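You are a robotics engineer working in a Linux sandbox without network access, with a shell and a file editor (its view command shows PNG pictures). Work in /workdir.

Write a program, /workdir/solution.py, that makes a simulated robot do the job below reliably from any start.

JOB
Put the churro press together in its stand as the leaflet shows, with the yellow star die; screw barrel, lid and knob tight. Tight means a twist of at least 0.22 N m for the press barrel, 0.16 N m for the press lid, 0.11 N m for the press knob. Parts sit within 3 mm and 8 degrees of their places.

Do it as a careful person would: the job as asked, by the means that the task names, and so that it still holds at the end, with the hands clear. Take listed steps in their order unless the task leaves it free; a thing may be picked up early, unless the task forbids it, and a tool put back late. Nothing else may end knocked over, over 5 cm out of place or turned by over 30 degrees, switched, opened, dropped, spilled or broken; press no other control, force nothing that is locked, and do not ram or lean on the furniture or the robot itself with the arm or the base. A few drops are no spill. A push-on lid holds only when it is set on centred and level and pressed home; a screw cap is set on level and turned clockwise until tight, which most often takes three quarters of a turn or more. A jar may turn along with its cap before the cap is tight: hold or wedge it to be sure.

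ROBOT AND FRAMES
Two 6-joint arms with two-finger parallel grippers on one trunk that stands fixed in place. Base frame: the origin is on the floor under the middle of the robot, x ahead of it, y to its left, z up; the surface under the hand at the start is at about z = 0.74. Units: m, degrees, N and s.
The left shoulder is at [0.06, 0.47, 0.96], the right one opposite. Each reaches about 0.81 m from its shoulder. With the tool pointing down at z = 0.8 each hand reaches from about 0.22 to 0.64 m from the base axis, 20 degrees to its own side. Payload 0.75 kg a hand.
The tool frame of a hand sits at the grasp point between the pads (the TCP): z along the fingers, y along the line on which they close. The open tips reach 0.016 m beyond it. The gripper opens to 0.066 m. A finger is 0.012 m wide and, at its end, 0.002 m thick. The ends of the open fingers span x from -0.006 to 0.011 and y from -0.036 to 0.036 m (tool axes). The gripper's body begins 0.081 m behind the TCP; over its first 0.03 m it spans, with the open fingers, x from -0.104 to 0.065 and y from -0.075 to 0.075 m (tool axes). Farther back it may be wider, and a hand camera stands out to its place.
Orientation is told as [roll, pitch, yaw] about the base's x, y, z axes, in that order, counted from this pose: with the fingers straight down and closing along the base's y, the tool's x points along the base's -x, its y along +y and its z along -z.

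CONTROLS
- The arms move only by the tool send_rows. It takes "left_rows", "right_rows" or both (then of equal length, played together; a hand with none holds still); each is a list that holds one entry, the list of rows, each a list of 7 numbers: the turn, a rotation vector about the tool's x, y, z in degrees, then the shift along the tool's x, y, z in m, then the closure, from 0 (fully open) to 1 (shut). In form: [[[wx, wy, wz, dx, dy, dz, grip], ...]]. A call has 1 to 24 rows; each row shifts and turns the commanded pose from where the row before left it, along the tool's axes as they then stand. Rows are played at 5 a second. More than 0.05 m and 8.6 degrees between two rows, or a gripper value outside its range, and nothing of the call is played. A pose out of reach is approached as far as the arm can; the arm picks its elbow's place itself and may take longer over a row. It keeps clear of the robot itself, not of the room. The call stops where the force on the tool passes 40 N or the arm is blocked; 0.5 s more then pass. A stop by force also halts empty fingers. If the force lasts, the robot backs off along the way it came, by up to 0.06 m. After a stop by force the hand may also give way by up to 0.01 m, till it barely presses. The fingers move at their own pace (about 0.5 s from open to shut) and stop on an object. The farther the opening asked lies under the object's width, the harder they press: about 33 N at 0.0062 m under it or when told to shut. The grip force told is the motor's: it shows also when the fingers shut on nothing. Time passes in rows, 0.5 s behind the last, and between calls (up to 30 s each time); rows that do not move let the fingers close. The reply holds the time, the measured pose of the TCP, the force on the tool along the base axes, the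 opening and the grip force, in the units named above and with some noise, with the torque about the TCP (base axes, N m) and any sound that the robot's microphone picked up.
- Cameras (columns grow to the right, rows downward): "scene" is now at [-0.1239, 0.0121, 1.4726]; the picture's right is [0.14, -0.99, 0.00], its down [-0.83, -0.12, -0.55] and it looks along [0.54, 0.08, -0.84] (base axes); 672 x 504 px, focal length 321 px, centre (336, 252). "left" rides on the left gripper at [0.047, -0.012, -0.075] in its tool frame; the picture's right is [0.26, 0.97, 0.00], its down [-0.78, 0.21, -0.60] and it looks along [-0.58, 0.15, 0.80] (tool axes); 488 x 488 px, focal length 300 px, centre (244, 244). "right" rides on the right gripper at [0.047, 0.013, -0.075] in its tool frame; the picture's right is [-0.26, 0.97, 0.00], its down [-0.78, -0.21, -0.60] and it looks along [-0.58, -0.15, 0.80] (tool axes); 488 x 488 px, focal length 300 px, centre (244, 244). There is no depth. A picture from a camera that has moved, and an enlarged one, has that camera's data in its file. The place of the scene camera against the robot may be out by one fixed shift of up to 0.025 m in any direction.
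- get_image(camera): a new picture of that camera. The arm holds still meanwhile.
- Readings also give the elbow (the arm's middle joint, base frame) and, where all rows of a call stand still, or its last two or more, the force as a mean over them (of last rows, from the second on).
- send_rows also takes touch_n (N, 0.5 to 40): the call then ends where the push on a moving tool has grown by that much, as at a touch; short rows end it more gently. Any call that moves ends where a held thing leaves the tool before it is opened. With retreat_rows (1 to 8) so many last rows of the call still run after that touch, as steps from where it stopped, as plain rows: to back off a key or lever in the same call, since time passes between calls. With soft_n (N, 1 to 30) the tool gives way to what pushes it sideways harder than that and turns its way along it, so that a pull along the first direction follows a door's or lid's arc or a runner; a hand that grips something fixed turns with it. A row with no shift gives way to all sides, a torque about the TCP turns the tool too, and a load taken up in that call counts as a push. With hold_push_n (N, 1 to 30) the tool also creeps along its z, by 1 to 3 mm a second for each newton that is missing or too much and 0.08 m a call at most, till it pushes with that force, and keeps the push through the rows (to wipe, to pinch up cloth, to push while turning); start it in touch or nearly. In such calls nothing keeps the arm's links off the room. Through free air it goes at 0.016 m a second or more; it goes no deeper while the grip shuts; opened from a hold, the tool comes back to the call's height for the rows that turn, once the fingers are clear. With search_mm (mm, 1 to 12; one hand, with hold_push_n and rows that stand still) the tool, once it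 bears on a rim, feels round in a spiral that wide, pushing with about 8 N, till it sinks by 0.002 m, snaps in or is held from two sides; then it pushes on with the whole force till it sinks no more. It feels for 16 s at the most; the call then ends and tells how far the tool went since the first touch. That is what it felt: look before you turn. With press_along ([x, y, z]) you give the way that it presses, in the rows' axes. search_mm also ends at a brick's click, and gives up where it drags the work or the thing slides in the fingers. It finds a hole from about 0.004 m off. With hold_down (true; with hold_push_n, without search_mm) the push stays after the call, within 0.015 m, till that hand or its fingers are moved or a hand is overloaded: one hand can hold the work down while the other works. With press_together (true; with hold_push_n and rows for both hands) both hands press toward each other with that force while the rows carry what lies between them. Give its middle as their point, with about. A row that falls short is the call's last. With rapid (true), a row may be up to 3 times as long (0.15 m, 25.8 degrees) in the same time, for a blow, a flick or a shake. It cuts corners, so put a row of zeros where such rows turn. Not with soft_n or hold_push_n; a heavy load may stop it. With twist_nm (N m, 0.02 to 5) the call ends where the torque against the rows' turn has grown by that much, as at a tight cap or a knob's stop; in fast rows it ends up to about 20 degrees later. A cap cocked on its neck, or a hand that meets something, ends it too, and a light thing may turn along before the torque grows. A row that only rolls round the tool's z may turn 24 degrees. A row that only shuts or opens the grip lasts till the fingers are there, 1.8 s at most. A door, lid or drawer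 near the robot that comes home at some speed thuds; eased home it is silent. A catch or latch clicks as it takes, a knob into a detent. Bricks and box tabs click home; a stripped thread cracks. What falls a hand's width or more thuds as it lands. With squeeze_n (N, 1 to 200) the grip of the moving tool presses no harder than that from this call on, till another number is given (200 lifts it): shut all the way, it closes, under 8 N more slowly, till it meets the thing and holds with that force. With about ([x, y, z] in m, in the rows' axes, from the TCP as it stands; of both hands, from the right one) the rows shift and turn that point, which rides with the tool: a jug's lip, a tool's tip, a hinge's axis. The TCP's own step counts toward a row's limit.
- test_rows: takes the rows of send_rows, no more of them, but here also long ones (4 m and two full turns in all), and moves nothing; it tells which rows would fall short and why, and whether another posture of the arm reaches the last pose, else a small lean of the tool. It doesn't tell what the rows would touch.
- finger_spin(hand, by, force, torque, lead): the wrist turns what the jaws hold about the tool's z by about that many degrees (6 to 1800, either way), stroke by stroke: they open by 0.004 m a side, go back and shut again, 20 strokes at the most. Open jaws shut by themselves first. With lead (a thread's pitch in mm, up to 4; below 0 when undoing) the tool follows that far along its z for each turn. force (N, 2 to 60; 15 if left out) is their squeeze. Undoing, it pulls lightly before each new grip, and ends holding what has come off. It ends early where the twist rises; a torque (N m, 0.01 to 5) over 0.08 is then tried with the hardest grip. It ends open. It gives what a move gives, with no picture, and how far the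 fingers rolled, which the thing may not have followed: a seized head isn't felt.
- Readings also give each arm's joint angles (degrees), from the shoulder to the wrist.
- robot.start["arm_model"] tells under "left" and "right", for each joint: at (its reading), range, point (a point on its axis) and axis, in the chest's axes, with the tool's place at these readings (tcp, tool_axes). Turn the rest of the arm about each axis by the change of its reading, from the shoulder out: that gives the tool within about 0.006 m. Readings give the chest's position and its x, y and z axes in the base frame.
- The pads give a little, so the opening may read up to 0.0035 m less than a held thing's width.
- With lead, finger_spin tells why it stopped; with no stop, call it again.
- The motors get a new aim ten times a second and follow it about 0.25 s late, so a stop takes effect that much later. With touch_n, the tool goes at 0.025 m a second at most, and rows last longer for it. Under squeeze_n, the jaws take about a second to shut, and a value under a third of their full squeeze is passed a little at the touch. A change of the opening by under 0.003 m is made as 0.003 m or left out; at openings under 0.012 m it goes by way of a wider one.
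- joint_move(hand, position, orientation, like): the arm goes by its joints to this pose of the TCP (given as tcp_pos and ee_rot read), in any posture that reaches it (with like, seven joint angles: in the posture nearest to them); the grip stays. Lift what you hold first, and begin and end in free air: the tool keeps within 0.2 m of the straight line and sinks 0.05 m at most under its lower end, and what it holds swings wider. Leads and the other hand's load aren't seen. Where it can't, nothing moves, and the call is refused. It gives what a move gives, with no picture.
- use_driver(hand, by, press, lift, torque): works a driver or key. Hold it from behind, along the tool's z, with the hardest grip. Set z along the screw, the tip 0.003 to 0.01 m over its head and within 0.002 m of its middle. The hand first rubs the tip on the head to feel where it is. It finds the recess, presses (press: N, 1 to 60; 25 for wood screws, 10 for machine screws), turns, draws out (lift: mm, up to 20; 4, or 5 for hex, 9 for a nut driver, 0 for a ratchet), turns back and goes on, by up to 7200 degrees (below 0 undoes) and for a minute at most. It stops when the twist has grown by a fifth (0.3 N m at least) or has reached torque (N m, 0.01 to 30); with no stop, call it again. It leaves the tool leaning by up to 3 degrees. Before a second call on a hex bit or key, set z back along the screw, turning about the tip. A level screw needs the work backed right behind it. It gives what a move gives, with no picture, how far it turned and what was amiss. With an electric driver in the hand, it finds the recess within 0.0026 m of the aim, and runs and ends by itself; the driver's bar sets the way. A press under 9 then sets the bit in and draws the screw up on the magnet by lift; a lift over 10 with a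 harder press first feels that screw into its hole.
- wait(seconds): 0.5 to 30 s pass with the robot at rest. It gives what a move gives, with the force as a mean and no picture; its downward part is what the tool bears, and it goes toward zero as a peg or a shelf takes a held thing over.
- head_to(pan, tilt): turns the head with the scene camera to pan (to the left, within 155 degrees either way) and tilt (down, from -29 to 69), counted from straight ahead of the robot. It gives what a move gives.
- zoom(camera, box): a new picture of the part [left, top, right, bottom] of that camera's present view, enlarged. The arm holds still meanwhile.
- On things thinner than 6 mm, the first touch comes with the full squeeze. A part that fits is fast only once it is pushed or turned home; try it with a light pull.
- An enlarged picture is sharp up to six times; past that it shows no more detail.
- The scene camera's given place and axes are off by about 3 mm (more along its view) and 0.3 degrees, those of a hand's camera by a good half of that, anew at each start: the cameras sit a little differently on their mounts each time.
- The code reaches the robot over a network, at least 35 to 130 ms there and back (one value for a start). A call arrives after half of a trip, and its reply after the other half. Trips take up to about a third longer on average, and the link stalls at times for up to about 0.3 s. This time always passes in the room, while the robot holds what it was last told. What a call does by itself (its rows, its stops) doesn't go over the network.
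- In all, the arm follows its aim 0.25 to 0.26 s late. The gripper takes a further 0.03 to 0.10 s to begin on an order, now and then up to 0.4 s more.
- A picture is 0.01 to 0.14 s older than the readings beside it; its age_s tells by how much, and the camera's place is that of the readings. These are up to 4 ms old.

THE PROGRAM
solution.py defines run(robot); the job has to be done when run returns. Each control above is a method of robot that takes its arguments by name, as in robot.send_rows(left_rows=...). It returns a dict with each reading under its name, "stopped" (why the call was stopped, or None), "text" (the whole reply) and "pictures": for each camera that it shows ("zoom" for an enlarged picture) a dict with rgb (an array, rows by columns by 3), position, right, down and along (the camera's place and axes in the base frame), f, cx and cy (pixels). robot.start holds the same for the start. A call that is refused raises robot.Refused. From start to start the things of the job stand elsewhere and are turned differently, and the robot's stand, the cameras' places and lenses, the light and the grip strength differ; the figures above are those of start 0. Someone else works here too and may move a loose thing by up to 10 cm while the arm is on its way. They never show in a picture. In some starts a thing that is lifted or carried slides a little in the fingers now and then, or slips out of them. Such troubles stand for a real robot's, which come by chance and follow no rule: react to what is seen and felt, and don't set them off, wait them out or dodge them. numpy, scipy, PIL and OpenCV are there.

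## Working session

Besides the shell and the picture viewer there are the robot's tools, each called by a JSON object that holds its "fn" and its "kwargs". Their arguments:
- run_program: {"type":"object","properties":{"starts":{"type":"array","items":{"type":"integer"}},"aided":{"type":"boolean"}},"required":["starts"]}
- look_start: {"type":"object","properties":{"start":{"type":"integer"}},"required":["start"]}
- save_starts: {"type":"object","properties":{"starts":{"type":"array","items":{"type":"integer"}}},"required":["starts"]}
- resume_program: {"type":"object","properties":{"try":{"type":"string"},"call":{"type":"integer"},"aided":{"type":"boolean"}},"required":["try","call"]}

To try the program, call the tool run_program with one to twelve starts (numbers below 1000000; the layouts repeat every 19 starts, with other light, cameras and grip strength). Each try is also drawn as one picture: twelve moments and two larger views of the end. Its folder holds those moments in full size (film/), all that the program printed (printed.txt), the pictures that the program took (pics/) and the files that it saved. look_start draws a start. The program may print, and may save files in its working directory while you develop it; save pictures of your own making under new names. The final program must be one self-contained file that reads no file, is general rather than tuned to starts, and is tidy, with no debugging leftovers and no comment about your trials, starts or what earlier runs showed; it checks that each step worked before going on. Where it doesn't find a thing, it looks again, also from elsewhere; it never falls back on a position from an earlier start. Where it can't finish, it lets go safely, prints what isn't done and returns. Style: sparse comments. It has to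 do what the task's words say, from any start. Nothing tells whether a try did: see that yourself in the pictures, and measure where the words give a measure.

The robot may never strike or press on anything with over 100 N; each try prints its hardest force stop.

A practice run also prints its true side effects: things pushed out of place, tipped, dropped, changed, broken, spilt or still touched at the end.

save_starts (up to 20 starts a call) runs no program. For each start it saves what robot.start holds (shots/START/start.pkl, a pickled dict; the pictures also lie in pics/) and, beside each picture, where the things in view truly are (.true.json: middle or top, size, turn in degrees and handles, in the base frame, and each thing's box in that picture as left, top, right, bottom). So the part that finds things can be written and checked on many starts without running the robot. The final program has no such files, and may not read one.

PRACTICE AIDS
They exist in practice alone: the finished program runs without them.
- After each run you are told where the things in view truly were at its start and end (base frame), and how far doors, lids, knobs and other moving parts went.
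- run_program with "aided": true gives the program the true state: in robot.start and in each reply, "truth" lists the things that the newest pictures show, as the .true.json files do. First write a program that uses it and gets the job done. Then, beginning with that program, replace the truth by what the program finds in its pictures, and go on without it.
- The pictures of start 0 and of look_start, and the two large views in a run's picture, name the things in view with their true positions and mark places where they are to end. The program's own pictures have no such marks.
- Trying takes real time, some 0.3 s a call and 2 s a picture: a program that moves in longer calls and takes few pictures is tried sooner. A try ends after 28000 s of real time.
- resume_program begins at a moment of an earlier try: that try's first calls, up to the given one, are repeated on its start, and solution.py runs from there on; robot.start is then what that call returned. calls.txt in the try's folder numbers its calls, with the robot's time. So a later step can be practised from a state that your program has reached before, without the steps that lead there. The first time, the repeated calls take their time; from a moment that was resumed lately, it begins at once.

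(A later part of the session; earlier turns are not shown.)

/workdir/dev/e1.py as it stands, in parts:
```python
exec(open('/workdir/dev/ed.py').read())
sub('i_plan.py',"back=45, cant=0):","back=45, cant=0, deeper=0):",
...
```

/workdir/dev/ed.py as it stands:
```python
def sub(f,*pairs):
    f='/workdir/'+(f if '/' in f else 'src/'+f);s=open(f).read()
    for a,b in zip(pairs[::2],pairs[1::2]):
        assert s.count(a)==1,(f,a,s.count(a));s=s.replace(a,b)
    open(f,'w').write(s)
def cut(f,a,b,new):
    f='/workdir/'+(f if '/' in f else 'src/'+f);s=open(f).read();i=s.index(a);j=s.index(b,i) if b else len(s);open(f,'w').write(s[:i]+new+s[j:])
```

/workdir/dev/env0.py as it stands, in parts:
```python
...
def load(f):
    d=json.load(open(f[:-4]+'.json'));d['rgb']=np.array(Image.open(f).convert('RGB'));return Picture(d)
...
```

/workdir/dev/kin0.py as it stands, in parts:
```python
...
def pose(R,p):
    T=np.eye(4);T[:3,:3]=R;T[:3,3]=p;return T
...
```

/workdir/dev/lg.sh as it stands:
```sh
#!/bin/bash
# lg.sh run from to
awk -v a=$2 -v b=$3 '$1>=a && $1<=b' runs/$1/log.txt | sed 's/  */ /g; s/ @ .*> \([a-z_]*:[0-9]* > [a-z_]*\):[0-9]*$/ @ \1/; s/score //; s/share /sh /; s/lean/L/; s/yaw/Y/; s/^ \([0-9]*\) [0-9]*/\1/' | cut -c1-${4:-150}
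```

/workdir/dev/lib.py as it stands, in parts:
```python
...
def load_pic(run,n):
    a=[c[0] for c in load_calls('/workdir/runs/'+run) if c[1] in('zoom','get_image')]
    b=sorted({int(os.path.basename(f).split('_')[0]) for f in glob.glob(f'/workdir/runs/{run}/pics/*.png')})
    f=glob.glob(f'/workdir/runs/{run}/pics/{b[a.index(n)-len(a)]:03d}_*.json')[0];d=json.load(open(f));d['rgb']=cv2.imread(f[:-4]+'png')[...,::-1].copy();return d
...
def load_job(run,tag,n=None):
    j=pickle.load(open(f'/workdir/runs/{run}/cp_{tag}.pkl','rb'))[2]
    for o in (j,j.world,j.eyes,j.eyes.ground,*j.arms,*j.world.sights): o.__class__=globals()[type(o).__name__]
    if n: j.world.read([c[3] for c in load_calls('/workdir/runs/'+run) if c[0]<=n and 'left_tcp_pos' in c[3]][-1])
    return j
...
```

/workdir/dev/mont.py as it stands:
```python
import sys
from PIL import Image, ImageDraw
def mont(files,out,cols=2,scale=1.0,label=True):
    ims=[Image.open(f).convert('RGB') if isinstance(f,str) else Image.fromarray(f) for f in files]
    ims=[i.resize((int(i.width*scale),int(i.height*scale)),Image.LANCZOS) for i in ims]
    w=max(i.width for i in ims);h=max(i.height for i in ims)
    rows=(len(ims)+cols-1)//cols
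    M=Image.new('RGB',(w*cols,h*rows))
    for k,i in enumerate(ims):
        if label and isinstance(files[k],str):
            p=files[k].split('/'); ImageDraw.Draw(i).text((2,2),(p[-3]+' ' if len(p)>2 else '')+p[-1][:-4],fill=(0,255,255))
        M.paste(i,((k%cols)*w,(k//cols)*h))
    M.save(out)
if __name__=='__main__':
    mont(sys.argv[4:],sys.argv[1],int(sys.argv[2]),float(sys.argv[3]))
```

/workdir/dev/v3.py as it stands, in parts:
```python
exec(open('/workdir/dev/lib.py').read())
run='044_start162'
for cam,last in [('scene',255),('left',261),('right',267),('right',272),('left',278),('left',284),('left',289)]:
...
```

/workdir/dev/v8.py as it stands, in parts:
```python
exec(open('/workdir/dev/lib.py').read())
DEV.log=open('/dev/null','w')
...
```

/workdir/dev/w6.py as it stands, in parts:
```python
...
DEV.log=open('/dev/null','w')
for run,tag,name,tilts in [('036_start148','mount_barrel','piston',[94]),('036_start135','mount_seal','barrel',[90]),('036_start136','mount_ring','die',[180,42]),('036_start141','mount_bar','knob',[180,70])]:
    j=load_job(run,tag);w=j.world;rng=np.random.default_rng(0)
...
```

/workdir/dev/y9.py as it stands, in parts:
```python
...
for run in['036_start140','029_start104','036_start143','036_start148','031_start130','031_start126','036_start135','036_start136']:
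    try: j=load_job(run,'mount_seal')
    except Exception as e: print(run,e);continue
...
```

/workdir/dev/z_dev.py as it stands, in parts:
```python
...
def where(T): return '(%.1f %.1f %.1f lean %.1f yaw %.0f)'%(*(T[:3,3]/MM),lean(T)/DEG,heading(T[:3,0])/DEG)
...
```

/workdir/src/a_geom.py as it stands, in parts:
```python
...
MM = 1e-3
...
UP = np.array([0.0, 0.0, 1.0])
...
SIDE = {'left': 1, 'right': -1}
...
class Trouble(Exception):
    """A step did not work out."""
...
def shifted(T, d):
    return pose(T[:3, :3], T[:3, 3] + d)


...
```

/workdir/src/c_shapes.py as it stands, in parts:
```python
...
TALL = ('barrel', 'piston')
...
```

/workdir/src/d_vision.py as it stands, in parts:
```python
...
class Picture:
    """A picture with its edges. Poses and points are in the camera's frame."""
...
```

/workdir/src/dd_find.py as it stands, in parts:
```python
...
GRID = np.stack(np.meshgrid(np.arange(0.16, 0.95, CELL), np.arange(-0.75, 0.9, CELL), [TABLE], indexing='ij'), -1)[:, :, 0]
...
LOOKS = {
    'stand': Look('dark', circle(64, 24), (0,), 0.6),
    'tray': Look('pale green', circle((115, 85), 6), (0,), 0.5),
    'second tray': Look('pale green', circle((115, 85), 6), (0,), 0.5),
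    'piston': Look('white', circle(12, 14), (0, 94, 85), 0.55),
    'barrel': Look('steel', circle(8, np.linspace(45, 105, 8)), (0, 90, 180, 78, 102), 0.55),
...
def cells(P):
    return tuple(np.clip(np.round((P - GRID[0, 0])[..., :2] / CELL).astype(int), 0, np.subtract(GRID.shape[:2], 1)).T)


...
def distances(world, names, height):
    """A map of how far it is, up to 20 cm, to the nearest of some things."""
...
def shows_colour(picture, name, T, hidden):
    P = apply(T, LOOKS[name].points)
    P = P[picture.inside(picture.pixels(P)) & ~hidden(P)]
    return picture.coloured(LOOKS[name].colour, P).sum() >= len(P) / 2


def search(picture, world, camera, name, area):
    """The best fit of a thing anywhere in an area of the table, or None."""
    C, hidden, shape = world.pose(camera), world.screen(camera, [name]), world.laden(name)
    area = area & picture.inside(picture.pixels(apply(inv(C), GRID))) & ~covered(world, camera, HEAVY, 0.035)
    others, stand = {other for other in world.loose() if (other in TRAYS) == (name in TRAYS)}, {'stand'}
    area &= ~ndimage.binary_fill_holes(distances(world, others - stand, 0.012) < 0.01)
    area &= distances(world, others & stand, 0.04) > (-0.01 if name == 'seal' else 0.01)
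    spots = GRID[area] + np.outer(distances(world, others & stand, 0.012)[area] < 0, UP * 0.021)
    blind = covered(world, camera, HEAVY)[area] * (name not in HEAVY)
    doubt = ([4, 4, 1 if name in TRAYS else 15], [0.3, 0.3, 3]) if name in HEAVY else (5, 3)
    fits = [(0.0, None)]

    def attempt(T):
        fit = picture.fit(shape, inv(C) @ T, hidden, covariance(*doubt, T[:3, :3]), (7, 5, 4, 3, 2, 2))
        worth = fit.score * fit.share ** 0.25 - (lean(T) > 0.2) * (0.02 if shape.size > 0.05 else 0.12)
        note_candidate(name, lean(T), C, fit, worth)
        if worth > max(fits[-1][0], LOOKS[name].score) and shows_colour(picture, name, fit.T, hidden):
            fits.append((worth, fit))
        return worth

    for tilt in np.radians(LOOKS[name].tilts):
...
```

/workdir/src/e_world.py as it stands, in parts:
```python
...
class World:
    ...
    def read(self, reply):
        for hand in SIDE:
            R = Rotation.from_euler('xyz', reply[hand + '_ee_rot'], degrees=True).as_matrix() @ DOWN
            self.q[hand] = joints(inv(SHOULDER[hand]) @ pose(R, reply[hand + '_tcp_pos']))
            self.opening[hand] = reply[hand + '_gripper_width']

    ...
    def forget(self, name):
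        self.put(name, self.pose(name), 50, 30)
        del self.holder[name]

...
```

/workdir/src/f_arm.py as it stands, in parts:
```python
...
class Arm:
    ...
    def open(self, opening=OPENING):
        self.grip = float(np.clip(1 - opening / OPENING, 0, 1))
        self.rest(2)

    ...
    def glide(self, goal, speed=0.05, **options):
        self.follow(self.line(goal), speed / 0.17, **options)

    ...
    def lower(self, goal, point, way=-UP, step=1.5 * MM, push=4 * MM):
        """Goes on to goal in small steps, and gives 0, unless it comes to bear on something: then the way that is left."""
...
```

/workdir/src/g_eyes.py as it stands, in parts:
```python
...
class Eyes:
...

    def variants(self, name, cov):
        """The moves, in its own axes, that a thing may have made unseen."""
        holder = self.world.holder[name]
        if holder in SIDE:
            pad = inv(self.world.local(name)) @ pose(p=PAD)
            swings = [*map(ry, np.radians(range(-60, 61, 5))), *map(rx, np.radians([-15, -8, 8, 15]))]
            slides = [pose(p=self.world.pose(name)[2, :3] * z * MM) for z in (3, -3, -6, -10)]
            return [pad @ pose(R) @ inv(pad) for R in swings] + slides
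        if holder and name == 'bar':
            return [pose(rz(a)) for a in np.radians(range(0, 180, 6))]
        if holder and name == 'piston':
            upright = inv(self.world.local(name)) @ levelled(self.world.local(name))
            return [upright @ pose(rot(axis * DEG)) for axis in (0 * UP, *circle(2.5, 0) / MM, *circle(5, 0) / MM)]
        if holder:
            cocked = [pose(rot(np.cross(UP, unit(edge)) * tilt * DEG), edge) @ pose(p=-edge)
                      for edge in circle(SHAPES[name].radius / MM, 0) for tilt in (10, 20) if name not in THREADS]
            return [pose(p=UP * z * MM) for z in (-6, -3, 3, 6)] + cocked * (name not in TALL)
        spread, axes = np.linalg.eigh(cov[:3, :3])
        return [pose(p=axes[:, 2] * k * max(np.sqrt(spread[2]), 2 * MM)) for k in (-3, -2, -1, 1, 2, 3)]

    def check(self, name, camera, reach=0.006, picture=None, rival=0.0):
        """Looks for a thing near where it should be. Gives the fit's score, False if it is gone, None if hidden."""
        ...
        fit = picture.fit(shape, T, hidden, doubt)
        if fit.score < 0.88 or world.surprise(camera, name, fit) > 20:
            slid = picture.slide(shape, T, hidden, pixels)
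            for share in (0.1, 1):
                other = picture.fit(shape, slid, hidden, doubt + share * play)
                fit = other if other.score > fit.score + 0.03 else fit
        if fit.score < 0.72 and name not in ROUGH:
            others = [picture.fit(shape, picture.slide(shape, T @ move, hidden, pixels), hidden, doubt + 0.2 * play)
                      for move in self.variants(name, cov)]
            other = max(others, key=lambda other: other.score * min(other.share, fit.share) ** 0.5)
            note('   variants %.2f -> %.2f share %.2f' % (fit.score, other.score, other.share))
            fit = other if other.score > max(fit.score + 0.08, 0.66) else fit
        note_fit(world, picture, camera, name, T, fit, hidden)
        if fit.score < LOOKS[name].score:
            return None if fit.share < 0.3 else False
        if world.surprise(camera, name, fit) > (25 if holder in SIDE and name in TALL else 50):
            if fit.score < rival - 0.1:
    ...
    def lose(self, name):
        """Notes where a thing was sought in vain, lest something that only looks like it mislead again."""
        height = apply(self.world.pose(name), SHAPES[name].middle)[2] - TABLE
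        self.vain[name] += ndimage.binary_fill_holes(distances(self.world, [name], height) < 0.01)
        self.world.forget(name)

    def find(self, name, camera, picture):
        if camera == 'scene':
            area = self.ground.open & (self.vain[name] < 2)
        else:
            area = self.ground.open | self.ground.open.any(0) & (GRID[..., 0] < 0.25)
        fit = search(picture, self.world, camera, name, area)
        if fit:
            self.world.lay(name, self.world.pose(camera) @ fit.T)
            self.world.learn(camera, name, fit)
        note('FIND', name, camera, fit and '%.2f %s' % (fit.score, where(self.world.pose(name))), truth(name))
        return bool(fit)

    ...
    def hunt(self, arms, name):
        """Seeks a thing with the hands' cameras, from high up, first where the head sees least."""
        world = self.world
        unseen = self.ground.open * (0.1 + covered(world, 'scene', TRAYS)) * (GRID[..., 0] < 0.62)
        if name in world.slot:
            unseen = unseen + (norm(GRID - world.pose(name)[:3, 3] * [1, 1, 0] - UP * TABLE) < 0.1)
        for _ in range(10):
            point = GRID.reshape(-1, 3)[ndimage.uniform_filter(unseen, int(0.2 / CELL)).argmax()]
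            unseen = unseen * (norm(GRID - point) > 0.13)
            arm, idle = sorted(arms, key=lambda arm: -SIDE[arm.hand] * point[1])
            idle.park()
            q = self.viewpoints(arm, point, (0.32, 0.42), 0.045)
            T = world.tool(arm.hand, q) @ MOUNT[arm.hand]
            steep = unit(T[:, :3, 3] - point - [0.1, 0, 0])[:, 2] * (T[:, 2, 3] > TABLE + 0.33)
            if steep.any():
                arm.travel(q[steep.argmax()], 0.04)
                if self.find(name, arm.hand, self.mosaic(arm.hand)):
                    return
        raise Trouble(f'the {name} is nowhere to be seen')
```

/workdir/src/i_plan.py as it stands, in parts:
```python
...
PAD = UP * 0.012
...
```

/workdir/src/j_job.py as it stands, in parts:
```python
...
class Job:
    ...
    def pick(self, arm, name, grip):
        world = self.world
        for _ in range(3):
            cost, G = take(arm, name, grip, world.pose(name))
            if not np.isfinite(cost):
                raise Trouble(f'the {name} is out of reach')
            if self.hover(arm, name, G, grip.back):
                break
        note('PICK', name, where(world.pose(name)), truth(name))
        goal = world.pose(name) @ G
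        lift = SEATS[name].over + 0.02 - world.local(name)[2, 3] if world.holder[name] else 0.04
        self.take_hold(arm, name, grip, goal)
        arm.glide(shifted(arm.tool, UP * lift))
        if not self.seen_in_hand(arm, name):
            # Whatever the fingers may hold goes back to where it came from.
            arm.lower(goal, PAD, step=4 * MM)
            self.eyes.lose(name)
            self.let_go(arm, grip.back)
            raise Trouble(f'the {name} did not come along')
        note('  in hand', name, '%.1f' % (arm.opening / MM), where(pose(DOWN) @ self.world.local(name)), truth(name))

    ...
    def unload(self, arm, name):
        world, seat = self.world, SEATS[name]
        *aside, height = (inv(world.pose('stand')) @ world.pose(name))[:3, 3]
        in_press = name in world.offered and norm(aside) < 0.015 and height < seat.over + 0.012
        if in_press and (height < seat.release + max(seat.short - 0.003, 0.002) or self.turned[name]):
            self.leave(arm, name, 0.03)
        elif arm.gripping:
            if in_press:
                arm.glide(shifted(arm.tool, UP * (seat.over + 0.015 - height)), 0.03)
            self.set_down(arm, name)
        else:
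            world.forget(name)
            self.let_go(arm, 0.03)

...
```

```bash
cd /workdir && export OPENBLAS_NUM_THREADS=1 && cat > dev/v9.py <<'E'
exec(open('/workdir/dev/lib.py').read())
def hand_mosaic(run,last):
    t=[load_pic(run,n) for n in range(last-3,last+1)]
    return Picture(dict(t[0],rgb=np.vstack([np.hstack([x['rgb'] for x in t[i:i+2]]) for i in(0,2)])))
for run,tag,name,cam,ns in [('048_start201','mount_seal','barrel','left',[376,397,418,438,457,477,498,517]),('048_start200','prepare','piston','right',[41]),('047_start178','prepare','piston','right',[34]),('044_start159','mount_barrel','piston','right',[756,838]),('044_start159','mount_barrel','piston','left',[776]),('044_start162','prepare','piston','right',[32])]:
    for n in ns:
        try:
            j=load_job(run,tag,n);w=j.world
            if name in w.holder: w.forget(name)
            g=j.eyes.ground;area=g.open | g.open.any(0) & (GRID[..., 0] < 0.25)
            fit=search(hand_mosaic(run,n),w,cam,name,area)
            print(run,n,fit and '%.2f share %.2f %s'%(fit.score,fit.share,where(w.pose(cam)@fit.T)),flush=True)
        except Exception as e: print(run,n,repr(e))
E
python3 dev/v9.py
```

```text
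048_start201 376 0.75 share 0.64 (283.8 531.0 768.0 lean 69.7 yaw -90)
048_start201 397 0.80 share 0.72 (283.8 592.1 772.1 lean 72.4 yaw -90)
048_start201 418 0.79 share 0.90 (152.9 601.9 794.0 lean 103.1 yaw 89)
048_start201 438 0.99 share 0.46 (272.9 481.7 769.9 lean 88.6 yaw -91)
048_start201 457 0.87 share 0.59 (279.4 387.1 766.0 lean 73.6 yaw -91)
048_start201 477 0.83 share 0.69 (279.7 342.3 767.8 lean 74.8 yaw -91)
048_start201 498 0.76 share 0.64 (206.3 216.7 769.4 lean 90.0 yaw 30)
048_start201 517 0.83 share 0.60 (270.1 141.0 793.0 lean 89.9 yaw 90)
048_start200 41 0.78 share 1.00 (208.1 -121.7 744.6 lean 0.5 yaw 0)
047_start178 34 0.88 share 0.76 (215.1 -378.6 745.4 lean 0.8 yaw 0)
044_start159 756 0.70 share 0.65 (275.6 -390.0 764.4 lean 92.0 yaw 9)
044_start159 838 0.67 share 0.69 (277.4 -393.2 765.4 lean 98.5 yaw 4)
044_start159 776 0.67 share 0.57 (730.2 315.4 759.8 lean 96.8 yaw -66)
044_start162 32 0.78 share 1.00 (208.3 -122.9 746.1 lean 1.4 yaw 0)
```

```bash
cd /workdir && export OPENBLAS_NUM_THREADS=1 && python3 - <<'E'
exec(open('/workdir/dev/lib.py').read())
for run in ['048_start200','048_start201','048_start195','047_start178','048_start203','048_start205','044_start162','048_start207']:
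    j=load_job(run,'prepare');g=j.eyes.ground
    print(run,[ '%.3f'%GRID[g.open[:,cells(np.array([0.3,y,0]))[1]].argmax(),0,0] for y in (-.45,-.38,-.25,-.12,0,.12,.3,.5)])
E
```

```text
048_start200 ['0.160', '0.160', '0.160', '0.160', '0.160', '0.160', '0.160', '0.160']
048_start201 ['0.216', '0.216', '0.216', '0.216', '0.216', '0.216', '0.216', '0.220']
048_start195 ['0.160', '0.160', '0.160', '0.160', '0.160', '0.160', '0.160', '0.160']
047_start178 ['0.160', '0.160', '0.160', '0.160', '0.160', '0.160', '0.160', '0.160']
048_start203 ['0.167', '0.164', '0.160', '0.160', '0.160', '0.160', '0.160', '0.160']
048_start205 ['0.160', '0.160', '0.160', '0.160', '0.160', '0.160', '0.160', '0.160']
044_start162 ['0.160', '0.160', '0.160', '0.160', '0.160', '0.164', '0.164', '0.164']
048_start207 ['0.220', '0.220', '0.220', '0.220', '0.220', '0.216', '0.216', '0.216']
```

```bash
cd /workdir && for r in 030 031 033 036 037 038 041 042 043 044 047 048; do echo "$r: n=$(ls -d runs/${r}_* 2>/dev/null| wc -l) drops=$(cat runs/${r}_*/log.txt 2>/dev/null| grep -c 'DROP ')"; done; grep -E "slipped|left the tool|come along" runs/04[78]*/log.txt | cut -c1-140; for d in runs/04[78]_*; do python3 - $d <<'E'
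import sys,re
L=[l for l in open(sys.argv[1]+'/log.txt')]
last=None;out=[]
for l in L:
    if 'CLOSED' in l: last=None
    m=re.search(r'^ *(\d+).*in hand (\w+) \S+ \((\S+) (\S+) (\S+) lean (\S+)',l)
    if m:
        v=[float(x) for x in m.groups()[2:]]
        if last and max(abs(a-b) for a,b in zip(v,last))>2.5: out.append('%s %s %s'%(m[1],m[2],[round(a-b,1) for a,b in zip(v,last)]))
        last=v
if out: print(sys.argv[1][5:],*out[:3])
E
done
```

```text
030: n=1 drops=0
031: n=12 drops=0
033: n=1 drops=0
036: n=12 drops=23
037: n=1 drops=0
038: n=1 drops=0
041: n=1 drops=0
042: n=1 drops=0
043: n=1 drops=0
044: n=12 drops=24
047: n=12 drops=0
048: n=12 drops=0
runs/047_start183/log.txt: 774  1073 STOP right stopped in row 5 (right hand): the held thing left the tool; the commanded pose is now the m
runs/047_start184/log.txt: 314   486 STOP left stopped in row 8 (left hand): the held thing left the tool; the commanded pose is now the mea
runs/048_start201/log.txt: 295   444 TROUBLE the barrel did not come along @ mount:1973 > fetch:1712 > pick:1658
runs/048_start201/log.txt: 332   502 TROUBLE the barrel did not come along @ mount:1973 > fetch:1712 > pick:1658
047_start171 908 bar [1.6, 0.3, 4.1, -3.7]
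047_start173 842 bar [-0.8, 0.6, 4.3, 4.0]
047_start174 435 piston [1.5, -1.6, -2.8, 0.5] 706 bar [0.1, 0.7, 3.7, 2.0]
047_start175 776 bar [1.9, -1.4, 2.3, -3.8]
047_start182 1100 bar [-11.5, 0.4, 21.8, -27.3] 1192 bar [7.5, 0.5, 12.7, -16.4] 1222 bar [2.6, 0.0, 12.1, -13.5]
047_start183 531 piston [0.2, -1.6, -2.8, 0.0] 844 bar [1.3, -0.5, 1.8, -3.1]
047_start184 851 bar [1.4, -0.6, 3.2, -4.3]
047_start185 340 barrel [-0.8, 6.3, 1.0, 1.8] 758 bar [-0.6, 0.2, -2.4, 3.0] 788 bar [0.7, 0.2, 2.8, -2.3]
047_start186 390 barrel [-1.9, -0.1, -4.7, 0.0] 825 bar [0.6, 0.8, 3.8, 4.3]
048_start190 1019 bar [0.8, 0.4, 3.4, -2.5]
048_start199 486 piston [-7.6, 0.2, -4.2, -4.7] 617 lid [-2.6, 0.3, -2.5, 4.1]
048_start205 811 bar [-0.4, -0.3, 2.9, 3.4]
048_start206 804 bar [-1.6, 0.3, 3.8, -5.8]
048_start208 793 bar [1.1, 0.2, 1.5, -2.8]
```

```bash
cd /workdir && export OPENBLAS_NUM_THREADS=1 && python3 - <<'E'
exec(open('dev/ed.py').read())
sub('j_job.py',
'''            # Whatever the fingers may hold goes back to where it came from.
            arm.lower(goal, PAD, step=4 * MM)
            self.eyes.lose(name)
''','''            if arm.gripping:
                # Whatever the fingers hold goes back to where it came from.
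                arm.glide(shifted(arm.tool, -UP * 0.004))
                arm.lower(goal, PAD, step=4 * MM)
            world.forget(name)
''')
sub('g_eyes.py',
"    def variants(self, name, cov):","    def variants(self, name, camera, cov):",
'''            slides = [pose(p=self.world.pose(name)[2, :3] * z * MM) for z in (3, -3, -6, -10)]
''','''            depths = (-3, 3, 6, 10) + (17, 24, 31, 38, 45) * (name in TALL and camera == 'scene')
            slides = [pose(p=self.world.pose(name)[2, :3] * -depth * MM) for depth in depths]
''',
"self.variants(name, cov)]","self.variants(name, camera, cov)]",
'''        """Notes where a thing was sought in vain, lest something that only looks like it mislead again."""
''','''        """Notes for a while where a thing was sought in vain, lest something that only looks like it mislead again."""
''',
'''        self.vain[name] += ndimage.binary_fill_holes(distances(self.world, [name], height) < 0.01)
''','''        here = ndimage.binary_fill_holes(distances(self.world, [name], height) < 0.01)
        self.vain[name] = 0.8 * self.vain[name] + here
''',
'''        if camera == 'scene':
            area = self.ground.open & (self.vain[name] < 2)
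        else:
            area = self.ground.open | self.ground.open.any(0) & (GRID[..., 0] < 0.25)
''','''        area = self.ground.open & (self.vain[name] < (1.5 if camera == 'scene' else 2.5))
''',
'''        raise Trouble(f'the {name} is nowhere to be seen')
''','''        self.vain[name] = 0
        raise Trouble(f'the {name} is nowhere to be seen')
''')
sub('dd_find.py',
'''    fits = [(0.0, None)]

''','''    # From close by, any two straight edges look like the middle of a long part.
    fits, least = [(0.0, None)], 0.74 * (name in TALL and camera in SIDE)

''',
'''        if worth > max(fits[-1][0], LOOKS[name].score) and shows_colour(picture, name, fit.T, hidden):
''','''        if (worth > max(fits[-1][0], LOOKS[name].score) and fit.share > least
                and shows_colour(picture, name, fit.T, hidden)):
''')
E
python3 dev/v9.py; python3 - <<'E'
exec(open('/workdir/dev/lib.py').read())
import os;os.chdir('/tmp')
for n in (287,288):
    w,cam,name=pickle.load(open('/workdir/runs/048_start201/bad_%04d.pkl'%n,'rb'))
    j=load_job('048_start201','mount_seal');j.eyes.world=w
    for o in (w,*w.sights): o.__class__=globals()[type(o).__name__]
    print(j.eyes.check(name,cam,0.006,Picture(load_pic('048_start201',n))),where(w.pose(name)))
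E
```

```text
048_start201 376 0.61 share 0.87 (320.4 305.9 765.9 lean 87.9 yaw -76)
048_start201 397 0.66 share 0.86 (156.8 593.4 800.7 lean 107.6 yaw 90)
048_start201 418 0.79 share 0.90 (152.9 601.9 794.0 lean 103.1 yaw 89)
048_start201 438 0.71 share 0.82 (143.6 525.5 770.9 lean 91.5 yaw 90)
048_start201 457 0.63 share 0.81 (153.3 334.2 798.1 lean 106.4 yaw 89)
048_start201 477 0.72 share 0.83 (152.4 343.2 794.0 lean 105.2 yaw 89)
048_start201 498 0.62 share 1.00 (262.8 327.4 774.6 lean 92.0 yaw 180)
048_start201 517 0.74 share 0.75 (404.0 114.1 792.9 lean 93.4 yaw -98)
048_start200 41 0.78 share 1.00 (208.1 -121.7 744.6 lean 0.5 yaw 0)
047_start178 34 0.88 share 0.76 (215.1 -378.6 745.4 lean 0.8 yaw 0)
044_start159 756 None
044_start159 838 None
044_start159 776 None
044_start162 32 0.78 share 1.00 (208.3 -122.9 746.1 lean 1.4 yaw 0)
   0     0    variants 0.27 -> 0.80 share 0.74
   0     0   see barrel scene score 0.80 share 0.74 chi 985.5 [ 0.08  0.60 -31.73  0.70 -0.09 -0.00] (558.3 -113.3 746.2 lean 0.9 yaw -0)
0.7958519365569426 (558.3 -113.3 746.2 lean 0.9 yaw -0)
   0     0    variants 0.28 -> 0.80 share 0.74
   0     0   see barrel scene score 0.80 share 0.74 chi 985.9 [ 0.01  0.65 -31.65  0.71 -0.10 -0.00] (558.2 -113.2 746.3 lean 0.9 yaw -0)
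0.7960559518042091 (558.2 -113.2 746.3 lean 0.9 yaw -0)
```

```bash
cd /workdir && export OPENBLAS_NUM_THREADS=1 && python3 - <<'E'
exec(open('dev/ed.py').read())
sub('dd_find.py','0.74 * (name in TALL','0.64 * (name in TALL','and fit.share > least','and fit.score * fit.share > least')
sub('dev/v9.py','area=g.open | g.open.any(0) & (GRID[..., 0] < 0.25)','area=g.open')
E
python3 dev/v9.py; dev/lg.sh 048_start190 205 222 170 | grep -v "see " ; dev/lg.sh 048_start190 520 552 150 | grep -v "line up"
```

```text
048_start201 376 None
048_start201 397 None
048_start201 418 None
048_start201 438 0.67 share 1.00 (251.9 510.6 797.8 lean 105.3 yaw 179)
048_start201 457 None
048_start201 477 None
048_start201 498 None
048_start201 517 None
048_start200 41 0.78 share 1.00 (208.1 -121.7 744.6 lean 0.5 yaw 0)
047_start178 34 0.88 share 0.76 (215.1 -378.6 745.4 lean 0.8 yaw 0)
044_start159 756 None
044_start159 838 None
044_start159 776 None
044_start162 32 0.78 share 1.00 (208.3 -122.9 746.1 lean 1.4 yaw 0)
205 lower [-0.17 0.55 -3.29 -0.33 -0.30 -0.10] pushed 5.0 [-0.4, -0.3, 11.5]
205 SUNK ring left 0.3 (-0.4 -0.2 40.1 L 0.4 Y -120)
211 SITS ring (-0.5 -0.1 40.0 L 0.1 Y -120) TRUE@211 [0.304, 0.115, 0.792] y-170 t0
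211 CHECKPOINT mount_ring 211
211 STEP mount die cpu 55
212 travel left [ 5. -22. 109. 0. 94. 5.] miss [ 0.19 -0.05 0.02 0.09 -0.08 0.49]
218 hidden die scene
218 PLAN die left tilt 30 cost inf (direct inf, first inf last 0.4) 0
218 TROUBLE no arm can bring the die @ fetch:1707 > plan
520 lower [-3.89 6.93 -8.95 -0.41 0.08 -0.22] pushed 0.0 [2.6, -1.5, 6.0]
521 lower [-1.92 5.10 -5.15 -0.41 0.08 -0.12] pushed 0.0 [3.1, -1.1, 5.4]
522 lower [-2.04 2.30 -2.76 -0.42 0.08 -0.13] pushed 0.0 [2.0, -1.1, 5.6]
523 lower [-0.03 0.89 0.44 -0.38 0.02 -0.20] pushed 0.0 [3.2, -0.8, 5.3]
524 lower [-0.49 1.21 -0.50 -0.39 0.02 -0.20] pushed 0.0 [3.2, -1.2, 5.0]
525 lower [-0.10 0.51 0.09 -0.39 0.02 -0.20] pushed 0.0 [0.1, -1.8, 5.4]
526 CLOSED piston 10.0 22.5 [ 0.00 -0.29 0.19 -0.35 -0.04 -0.17]
528 see piston scene 0.85 sh 0.97 chi 0.1 [-0.52 0.48 0.68 -0.07 -0.10 -0.02] (450.0 -318.2 778.8 L 0.6 Y -0)
528 in hand piston 10.0 (-101.9 0.3 -112.6 L 45.4 Y -112) TRUE@528 [0.445, -0.315, 0.875] y-177 t0
530 travel right [67. 27. 57. 2. 52. -3.] miss [-0.19 0.92 -0.23 0.08 0.83 -0.21]
531 see stand scene 0.95 sh 0.53 chi 0.1 [-0.33 -0.08 0.44 0.01 -0.00 -0.03] (311.5 113.8 740.4 L 0.0 Y 69)
531 hidden stand right
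532 see barrel scene 0.88 sh 0.66 chi 0.1 [-0.01 -0.05 0.01 -0.04 0.07 0.00] (311.7 113.9 796.1 L 0.1 Y 134)
532 hidden barrel right
533 see piston right 0.93 sh 0.17 chi 8.4 [-0.90 -1.20 -0.71 0.75 -0.28 0.01] (311.3 108.7 936.8 L 0.7 Y -51)
534 see piston scene 0.82 sh 0.86 chi 5.3 [ 0.36 0.96 0.52 0.31 -0.37 -0.03] (312.4 110.6 937.7 L 0.9 Y -51)
534 in hand piston 10.0 (-101.5 0.4 -112.8 L 45.0 Y -112) TRUE@534 [0.305, 0.114, 1.034] y132 t1
539 lower [ 0.35 0.09 -0.57 -0.15 0.13 0.29] pushed 0.0 [9.3, 23.9, 5.5]
540 lower [ 0.46 0.32 -10.35 -0.05 0.09 0.29] pushed 0.0 [9.3, 24.1, 5.6]
541 lower [ 0.36 0.12 -9.05 -0.05 0.09 0.29] pushed 0.0 [10.3, 24.9, 5.2]
542 lower [-0.32 -0.23 -8.77 -0.15 0.13 0.19] pushed 1.1 [8.6, 23.6, 5.9]
543 lower [-0.52 -0.14 -6.46 -0.15 0.13 0.29] pushed 0.0 [9.3, 24.8, 5.3]
544 lower [-0.21 0.49 -4.35 -0.05 0.09 0.29] pushed 0.0 [9.5, 23.2, 5.6]
545 lower [-0.51 0.05 -4.66 -0.15 0.13 0.29] pushed 1.5 [10.0, 21.8, 5.2]
546 lower [-0.09 1.08 -1.35 -0.05 0.09 0.29] pushed 0.0 [9.1, 23.6, 5.0]
547 lower [-0.08 0.83 -0.76 -0.15 0.13 0.29] pushed 0.6 [6.9, 16.5, 2.2]
548 lower [-0.38 0.28 -1.08 -0.24 0.16 0.29] pushed 1.3 [9.0, 19.5, 4.0]
549 lower [-0.78 -0.26 -1.19 -0.33 0.20 0.29] pushed 2.4 [8.4, 21.2, 4.8]
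550 lower [-0.88 -0.61 -1.01 -0.43 0.24 0.29] pushed 3.4 [8.9, 20.5, 5.1]
551 lower [-0.88 -0.61 -1.01 -0.43 0.24 0.29] pushed 4.4 [9.4, 21.1, 5.2]
551 SUNK piston left 121.0 (0.9 -0.7 182.0 L 0.5 Y -120)
```

```bash
cd /workdir && cat dev/build.py && python3 dev/build.py final && sed -n 1,380p solution.py
```

```text
import sys,glob,re
src=''.join(open(f).read() for f in sorted(glob.glob('/workdir/src/*.py')))
if sys.argv[1]=='final':
    out='\n'.join(l for l in src.split('\n') if not re.match(r'\s*note(_\w+)?\(',l))
    out=out.replace(' as refusal:',':').rstrip('\n')+'\n'
else:
    out="import os\nos.environ['OPENBLAS_NUM_THREADS']='1'\n"+src+open('/workdir/dev/z_dev.py').read()+''.join(open('/workdir/dev/'+f).read() for f in sys.argv[1:])
compile(out,'solution.py','exec')
open('/workdir/solution.py','w').write(out);print(len(out.split('\n')),'lines')
2019 lines
"""Assembles the churro press with two arms, guided by edge models of its parts."""
import math
from collections import Counter, namedtuple
from copy import copy
from functools import cached_property
from itertools import product

import cv2
import numpy as np
from scipy import ndimage
from scipy.linalg import block_diag
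from scipy.spatial import ConvexHull
from scipy.spatial.distance import cdist
from scipy.spatial.transform import Rotation

MM = 1e-3
DEG = np.pi / 180
TABLE = 0.74
UP = np.array([0.0, 0.0, 1.0])
DOWN = np.diag([-1.0, 1.0, -1.0])
SIDE = {'left': 1, 'right': -1}
OTHER = {'left': 'right', 'right': 'left'}


class Trouble(Exception):
    """A step did not work out."""


# ---------------------------------------------------------------- geometry

def rot(v):
    return cv2.Rodrigues(np.asarray(v, float))[0]


def rotvec(R):
    return Rotation.from_matrix(R).as_rotvec()


def rx(a):
    return rot([a, 0, 0])


def ry(a):
    return rot([0, a, 0])


def rz(a):
    return rot([0, 0, a])


def pose(R=np.eye(3), p=(0, 0, 0)):
    T = np.eye(4)
    T[:3, :3], T[:3, 3] = R, p
    return T


def inv(T):
    return pose(T[:3, :3].T, -T[:3, :3].T @ T[:3, 3])


def apply(T, P):
    return np.asarray(P) @ T[:3, :3].T + T[:3, 3]


def shifted(T, d):
    return pose(T[:3, :3], T[:3, 3] + d)


def nudged(T, d):
    """T moved in its own axes by d = (shift, rotation vector)."""
    return T @ pose(rot(d[3:]), d[:3])


def offset(A, B):
    """The d with nudged(A, d) == B."""
    D = inv(A) @ B
    return np.concatenate([D[:3, 3], rotvec(D[:3, :3])])


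def norm(v):
    return np.linalg.norm(v, axis=-1)


def unit(v):
    v = np.asarray(v, float)
    return v / np.maximum(norm(v), 1e-12)[..., None]


def wrap(a, period=2 * np.pi):
    return (a + period / 2) % period - period / 2


def heading(v):
    return np.arctan2(v[1], v[0])


def swing(a, b):
    """The least rotation that takes direction a to b."""
    c = np.cross(a, b)
    axis = unit(c) if norm(c) > 1e-9 else unit(np.cross(a, [0.6, 0.8, 0.0]))
    return rot(axis * np.arctan2(norm(c), np.dot(a, b)))


def lean(T):
    return np.arccos(np.clip(T[2, 2], -1, 1))


def levelled(T):
    return pose(swing(T[:3, 2], UP) @ T[:3, :3], T[:3, 3])


def blend(A, B, t):
    R = A[:3, :3] @ rot(t * rotvec(A[:3, :3].T @ B[:3, :3]))
    return pose(R, A[:3, 3] + t * (B[:3, 3] - A[:3, 3]))


def skew(v):
    return np.cross(np.eye(3), np.asarray(v)[..., None, :])


def adjoint(T):
    """Carries a small motion from the axes of T to those of its parent."""
    A = np.kron(np.eye(2), T[:3, :3])
    A[:3, 3:] = skew(T[:3, 3]) @ T[:3, :3]
    return A


# -------------------------------------------------------------- kinematics

SHOULDER = {hand: pose(p=[0.06, 0.47 * s, 0.96]) for hand, s in SIDE.items()}
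LINKS = np.array([[0, 0, 0], [0, 0, 0], [0.05955, 0, 0.3], [0.2, 0, 0], [0.1, 0, 0], [0.1047, 0, 0]])
AXES = np.eye(3)[[2, 1, 1, 0, 1, 0]]
TURNS = skew(AXES)
FLANGE = pose(ry(np.pi / 2), [0.095, 0, 0])
LOWEST = np.radians([-150, -60, 30, -160, 12, -166])
HIGHEST = np.radians([150, 66, 168, 160, 118, 166])
OPENING = 0.066
FINGERTIP = 0.016
FINGER = MM * np.array([[x, y, z] for z, xs, thick in ((16, (-6, 7), 2), (-45, (-22, 22), 23), (-82, (-22, 22), 26))
                        for x in xs for y in (0, thick)])
MOUNT = {hand: pose(Rotation.from_matrix([[0.2535 * s, -0.777, -0.5765],
                                          [0.967, 0.204 * s, 0.151 * s],
                                          [0.0, -0.596, 0.803]]).as_matrix(), [0.0476, -0.0125 * s, -0.0758])
         for hand, s in SIDE.items()}


def frames(q):
    """The six joints' frames and the tool's, seen from the shoulder."""
    q = (np.asarray(q) - [0, 0, np.pi / 2, 0, 0, 0])[..., None, None]
    A = np.zeros(q.shape[:-2] + (4, 4))
    A[..., :3, :3] = np.eye(3) + np.sin(q) * TURNS + (1 - np.cos(q)) * (TURNS @ TURNS)
    A[..., :3, 3], A[..., 3, 3] = LINKS, 1
    F = [A[..., 0, :, :]]
    for i in range(1, 6):
        F.append(F[-1] @ A[..., i, :, :])
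    return np.stack(F + [F[-1] @ FLANGE], -3)


def joints(T):
    """The joint angles that give tool poses T, seen from the shoulder."""
    upper, bend, fore = norm(LINKS[2]), np.arctan2(LINKS[2, 0], LINKS[2, 2]), 0.3
    x, y, z = np.moveaxis(T[..., :3, 3] - (LINKS[5, 0] + FLANGE[0, 3]) * T[..., :3, 2], -1, 0)
    span = np.sqrt(x * x + y * y + z * z)
    rise = np.arccos(np.clip((upper ** 2 + span ** 2 - fore ** 2) / (2 * upper * span), -1, 1))
    elbow = np.arccos(np.clip((span ** 2 - upper ** 2 - fore ** 2) / (2 * upper * fore), -1, 1))
    q = np.stack([np.arctan2(y, x), np.arctan2(np.hypot(x, y), z) - rise - bend, elbow + bend] + 3 * [0 * x], -1)
    M = np.swapaxes(frames(q)[..., 2, :3, :3], -1, -2) @ T[..., :3, :3] @ FLANGE[:3, :3].T
    q[..., 3] = np.arctan2(M[..., 1, 0], -M[..., 2, 0])
    q[..., 4] = np.arccos(np.clip(M[..., 0, 0], -1, 1))
    q[..., 5] = np.arctan2(M[..., 0, 1], M[..., 0, 2])
    return q


def leeway(q):
    """How far the joints are from their limits; below 0 where a pose is out of reach."""
    return np.minimum(q - LOWEST, HIGHEST - q).min(-1)


def jacobian(F, point):
    axes = np.einsum('ijk,ik->ij', F[:6, :3, :3], AXES)
    return np.c_[np.cross(axes, point - F[:6, :3, 3]), axes].T


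def hand_balls(opening):
    """Balls (x, y, z, radius) that cover the gripper, in the tool's frame."""
    tip, root = FINGER[:4], FINGER[4:8]
    corners = np.array([tip + t * (root - tip) for t in (0, 0.07, 0.15, 0.25, 0.37, 0.5, 0.65, 0.82, 1, 1.2)])
    finger = np.concatenate([corners, (corners[:, :2] + corners[:, 2:]) / 2], 1).reshape(-1, 3)
    finger = np.c_[finger + [0, opening / 2, 0], np.zeros(len(finger))]
    rail = [[x, y, -0.1, 0.022] for x in (-0.014, 0.014) for y in np.linspace(-0.058, 0.058, 6)]
    housing = [[x, y, -0.103, 0.026] for x in (-0.082, -0.055, -0.03, 0.043) for y in (-0.025, 0, 0.025)]
    rest = [[0.05, 0, -0.085, 0.028], [-0.07, 0, -0.135, 0.04], [0, 0, -0.14, 0.05], [0, 0, -0.19, 0.045]]
    return np.vstack([finger, finger * [1, -1, 1, 1], rail, housing, rest])


def arm_balls(F, balls):
    """The hand's balls and those of the links, for arms with frames F."""
    T = F[..., -1, :, :]
    hand = balls[:, :3] @ np.swapaxes(T[..., :3, :3], -1, -2) + T[..., None, :3, 3]
    shoulder, elbow, wrist = (F[..., i, None, :3, 3] for i in (1, 2, 4))
    t = np.linspace(0, 1, 8)[:, None]
    centres = np.concatenate([hand, elbow + t * (wrist - elbow), elbow + t[1:4] * (shoulder - elbow)], -2)
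    return centres, np.r_[balls[:, 3], np.full(11, 0.042)]


# ------------------------------------------------------------------ shapes

def polygon(sides, flats):
    a = (np.arange(sides) + 0.5) * 2 * np.pi / sides
    return np.stack([np.cos(a), np.sin(a)], 1) * flats / 2 / np.cos(np.pi / sides)


def rectangle(x, y):
    return np.array([[x, y], [-x, y], [-x, -y], [x, -y]]) / 2


def faces(section):
    out = unit((np.roll(section, -1, 0) - section)[:, ::-1] * [1, -1])
    return out, (out * section).sum(1)


def outside(section, P):
    """How far points lie outside a section (a radius or a convex polygon)."""
    if np.ndim(section) == 0:
        return np.hypot(P[:, 0], P[:, 1]) - section
    out, reach = faces(section)
    return (P[:, :2] @ out.T - reach).max(1)


def crossing(section, o, d, grow):
    """Where rays o + t d enter and leave an endless prism."""
    if np.ndim(section) == 0:
        a = np.maximum((d * d).sum(1), 1e-12)
        b = (o * d).sum(1) / a
        root = np.sqrt(np.maximum(b * b - ((o * o).sum(1) - (section + grow) ** 2) / a, 0))
        return -b - root, -b + root
    out, reach = faces(section)
    rate = d @ out.T + 1e-12
    t = (reach + grow - o @ out.T) / rate
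    return np.where(rate < 0, t, -9).max(1), np.where(rate > 0, t, 9).min(1)


class Shape:
    """A stack of hollow prisms along z, with the edges that show in pictures. Given in mm."""

    def __init__(self):
        self.solids = []
        self.edges = np.zeros((0, 13))

    def solid(self, section, z0, z1, hole=None):
        self.solids.append((section * MM, z0 * MM, z1 * MM, None if hole is None else hole * MM))
        self.height = max(solid[2] for solid in self.solids)
        self.radius = max(np.max(norm(np.atleast_1d(solid[0]))) for solid in self.solids)
        self.middle, self.size = UP * self.height / 2, np.hypot(self.radius, self.height / 2)
        return self

    def edge(self, P, along, radius=0, first=0, second=0):
        """Points of an edge, rounded by radius between the normals of its two faces."""
        columns = [P * MM, along + 0 * P, first + 0 * P, second + 0 * P, np.full((len(P), 1), radius * MM)]
        self.edges = np.vstack([self.edges, np.hstack(columns)])
        return self

    def rim(self, section, z, n, radius=0):
        if np.ndim(section) == 0:
            a = np.linspace(0, 2 * np.pi, n, endpoint=False)
            out = np.stack([np.cos(a), np.sin(a), 0 * a], 1)
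            return self.edge(out * (section - radius) + UP * (z - radius), np.cross(UP, out), radius, out, UP)
        corners = np.c_[section, np.full(len(section), z)]
        t = np.linspace(0.07, 0.93, n)[:, None]
        for A, B in zip(corners, np.roll(corners, -1, 0)):
            out = unit(np.cross(B - A, UP))
            self.edge(A + t * (B - A) - radius * (out + UP), unit(B - A), radius, out, UP)
        return self

    def wall(self, section, z0, z1, n):
        Z = np.linspace(z0, z1, n + 2)[1:-1, None] * UP
        if np.ndim(section) == 0:
            return self.edge(Z, UP, section).edge(Z, -UP, section)
        for corner in section:
            self.edge(Z + [*corner, 0], UP)
        return self

    def distance(self, P):
        least = np.full(len(P), 9.0)
        for section, z0, z1, hole in self.solids:
            side = outside(section, P) if hole is None else np.maximum(outside(section, P), -outside(hole, P))
            end = np.maximum(z0 - P[:, 2], P[:, 2] - z1)
            least = np.minimum(least, np.where((side > 0) & (end > 0), np.hypot(side, end), np.maximum(side, end)))
        return least

    def hides(self, P, eye, grow=-0.15 * MM):
        d = eye - P
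        hidden = np.zeros(len(P), bool)
        for section, z0, z1, hole in self.solids:
            a, b = crossing(section, P[:, :2], d[:, :2], grow)
            t = (np.array([[z0 - grow], [z1 + grow]]) - P[:, 2]) / (d[:, 2] + 1e-12)
            a, b = np.maximum(np.maximum(a, t.min(0)), 0), np.minimum(np.minimum(b, t.max(0)), 1)
            hit = b > a
            if hole is not None:
                c, e = crossing(hole, P[:, :2], d[:, :2], -grow)
                hit &= (c > a) | (e < b)
            hidden |= hit
        return hidden

    def outline(self, eye):
        """The edge points that show from eye, and their directions."""
        P, along, first, second, radius = np.split(self.edges, [3, 6, 9, 12], 1)
        view = eye - P
        view = view - along * (view * along).sum(1)[:, None]
        n = unit(np.cross(along, view))
        n *= np.where((n * (first + second)).sum(1) < 0, -1, 1)[:, None]
        s = np.minimum(radius / np.maximum(norm(view), 1e-9)[:, None], 1)
        n = n * np.sqrt(1 - s * s) + unit(view) * s
        P = P + radius * n
        ok = (radius[:, 0] == 0) | (((n * first).sum(1) >= 0) & ((n * second).sum(1) >= 0))
        ok &= ~self.hides(P, eye)
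        return P[ok], along[ok]

    def skin(self):
        """Points all over the outside."""
        rings = []
        for section, z0, z1, _ in self.solids:
            if np.ndim(section) == 0:
                round_it = unit(polygon(16, 1)) * section
            else:
                round_it = np.vstack([section + t * (np.roll(section, 1, 0) - section) for t in np.arange(6) / 6])
            for z in np.linspace(z0, z1, 2 + int((z1 - z0) / 0.025)):
                rings.append(np.c_[round_it, np.full(len(round_it), z)])
        return np.vstack(rings)


def model_parts():
    nut, socket, plank = polygon(6, 51), polygon(6, 52.15), rectangle(119.7, 21.8)
    return {
        'stand': Shape().solid(rectangle(137.2, 137.2), 0, 26.6).solid(40, 27, 39.75, 15.7)
        .solid(40, 38.75, 50.6, socket).rim(rectangle(140, 140), 28, 20, 4).rim(40, 50.6, 64).rim(40, 28, 64)
        .wall(40, 28, 50.6, 8).rim(socket, 50.6, 12).rim(socket, 39.75, 12).rim(15.7, 39.75, 40).rim(15.7, 28, 40),
        'ring': Shape().solid(nut, 0, 2.9, 13.9).solid(nut, 0, 23.8, 21.06).rim(nut, 23.8, 12).rim(nut, 0, 12)
        .wall(nut, 0, 23.8, 8).rim(21.06, 23.8, 64).rim(13.9, 2.9, 40).rim(13.9, 0, 40).rim(21.06, 2.9, 40),
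        'die': Shape().solid(20.4, 9.7, 17.8).solid(9.5, 0, 17.8).rim(20.4, 17.8, 64).rim(20.4, 9.7, 64)
        .wall(20.4, 9.7, 17.8, 3).rim(9.5, 0, 32).rim(11, 9.7, 24),
        'seal': Shape().solid(20.35, 0, 3.7, 17.43).rim(20.35, 3.7, 64).rim(20.35, 0, 64).rim(17.43, 3.7, 64)
        .rim(17.43, 0, 64),
        'barrel': Shape().solid(20.5, 0, 12).solid(21.47, 10, 105).solid(21.47, 10, 129.7, 19)
        .solid(23.55, 116, 128, 19).rim(19, 129.7, 64).rim(22.6, 129.7, 64).wall(23.55, 116, 128, 5)
        .wall(21.47, 12, 116, 30).rim(20.5, 0, 64).rim(17.6, 0, 64).rim(21.5, 115.5, 64),
        'piston': Shape().solid(16.9, 0, 16.3).solid(5.3, 0, 170.5).solid(2.92, 0, 194.7).rim(16.9, 16.3, 64)
        .rim(16.9, 0, 64).wall(16.9, 0, 16.3, 8).wall(5.3, 16.3, 170.5, 60).rim(5.3, 170.5, 24)
        .wall(2.92, 170.5, 194.7, 22).rim(2.92, 195.6, 32, 0.9).rim(5.3, 16.3, 24),
        'lid': Shape().solid(27.9, 0, 13.5, 6.42).solid(11.9, 12.5, 21.5, 6.42).rim(27.9, 13.5, 64).rim(27.9, 0, 64)
        .wall(27.9, 0, 13.5, 4).rim(11.9, 21.5, 40).rim(11.9, 13.5, 40).rim(6.42, 21.5, 32),
        'bar': Shape().solid(plank, 0, 15.5, 3.55).rim(plank, 15.5, 20).rim(plank, 0, 20).wall(plank, 0, 15.5, 4)
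        .rim(3.55, 15.5, 24),
        'knob': Shape().solid(14.1, 14.1, 23.4).solid(14.85, 14.1, 22).solid(9.4, 0, 16).rim(14.85, 24.2, 64, 2.2)
        .rim(14.85, 14.1, 64).wall(14.85, 14.1, 22, 4).rim(9.4, 0, 40).wall(9.4, 0, 14.1, 5),
    }


def model_others(die):
    tray = Shape().solid(rectangle(256, 196), 0, 4).solid(rectangle(257, 197), 0, 11, rectangle(250, 190))
    tray.rim(rectangle(259, 199), 12, 30, 2.5).rim(rectangle(249, 189), 11, 14).rim(rectangle(257, 197), 0, 20)
    holders = {name: Shape().solid(r, 0, z, hole).rim(r, z, 48).rim(hole, z, 48).rim(r, 0, 48).rim(hole, 0, 48)
               for name, r, hole, z in (('piston holder', 22.8, 18.8, 12), ('die holder', 15.2, 12.2, 12))}
    return {'tray': tray, 'second tray': tray, 'green die': die, 'white die': die, **holders}


SHAPES = model_parts()
SHAPES.update(model_others(SHAPES['die']))
SYMMETRY = {'stand': 180, 'ring': 60, 'bar': 180, 'tray': 180, 'second tray': 180}
TALL = ('barrel', 'piston')
TRAYS = ('tray', 'second tray')
HEAVY = ('stand', *TRAYS)
ROUGH = ('piston holder', 'die holder', *TRAYS)


# ---------------------------------------------------------------- pictures

FRAME = {'scene': np.array([672, 504]), 'left': np.array([488, 488]), 'right': np.array([488, 488])}
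FINGER_FACES = np.unique(ConvexHull(FINGER).equations.round(6), axis=0)
Fit = namedtuple('Fit', 'T info score share blur')
```

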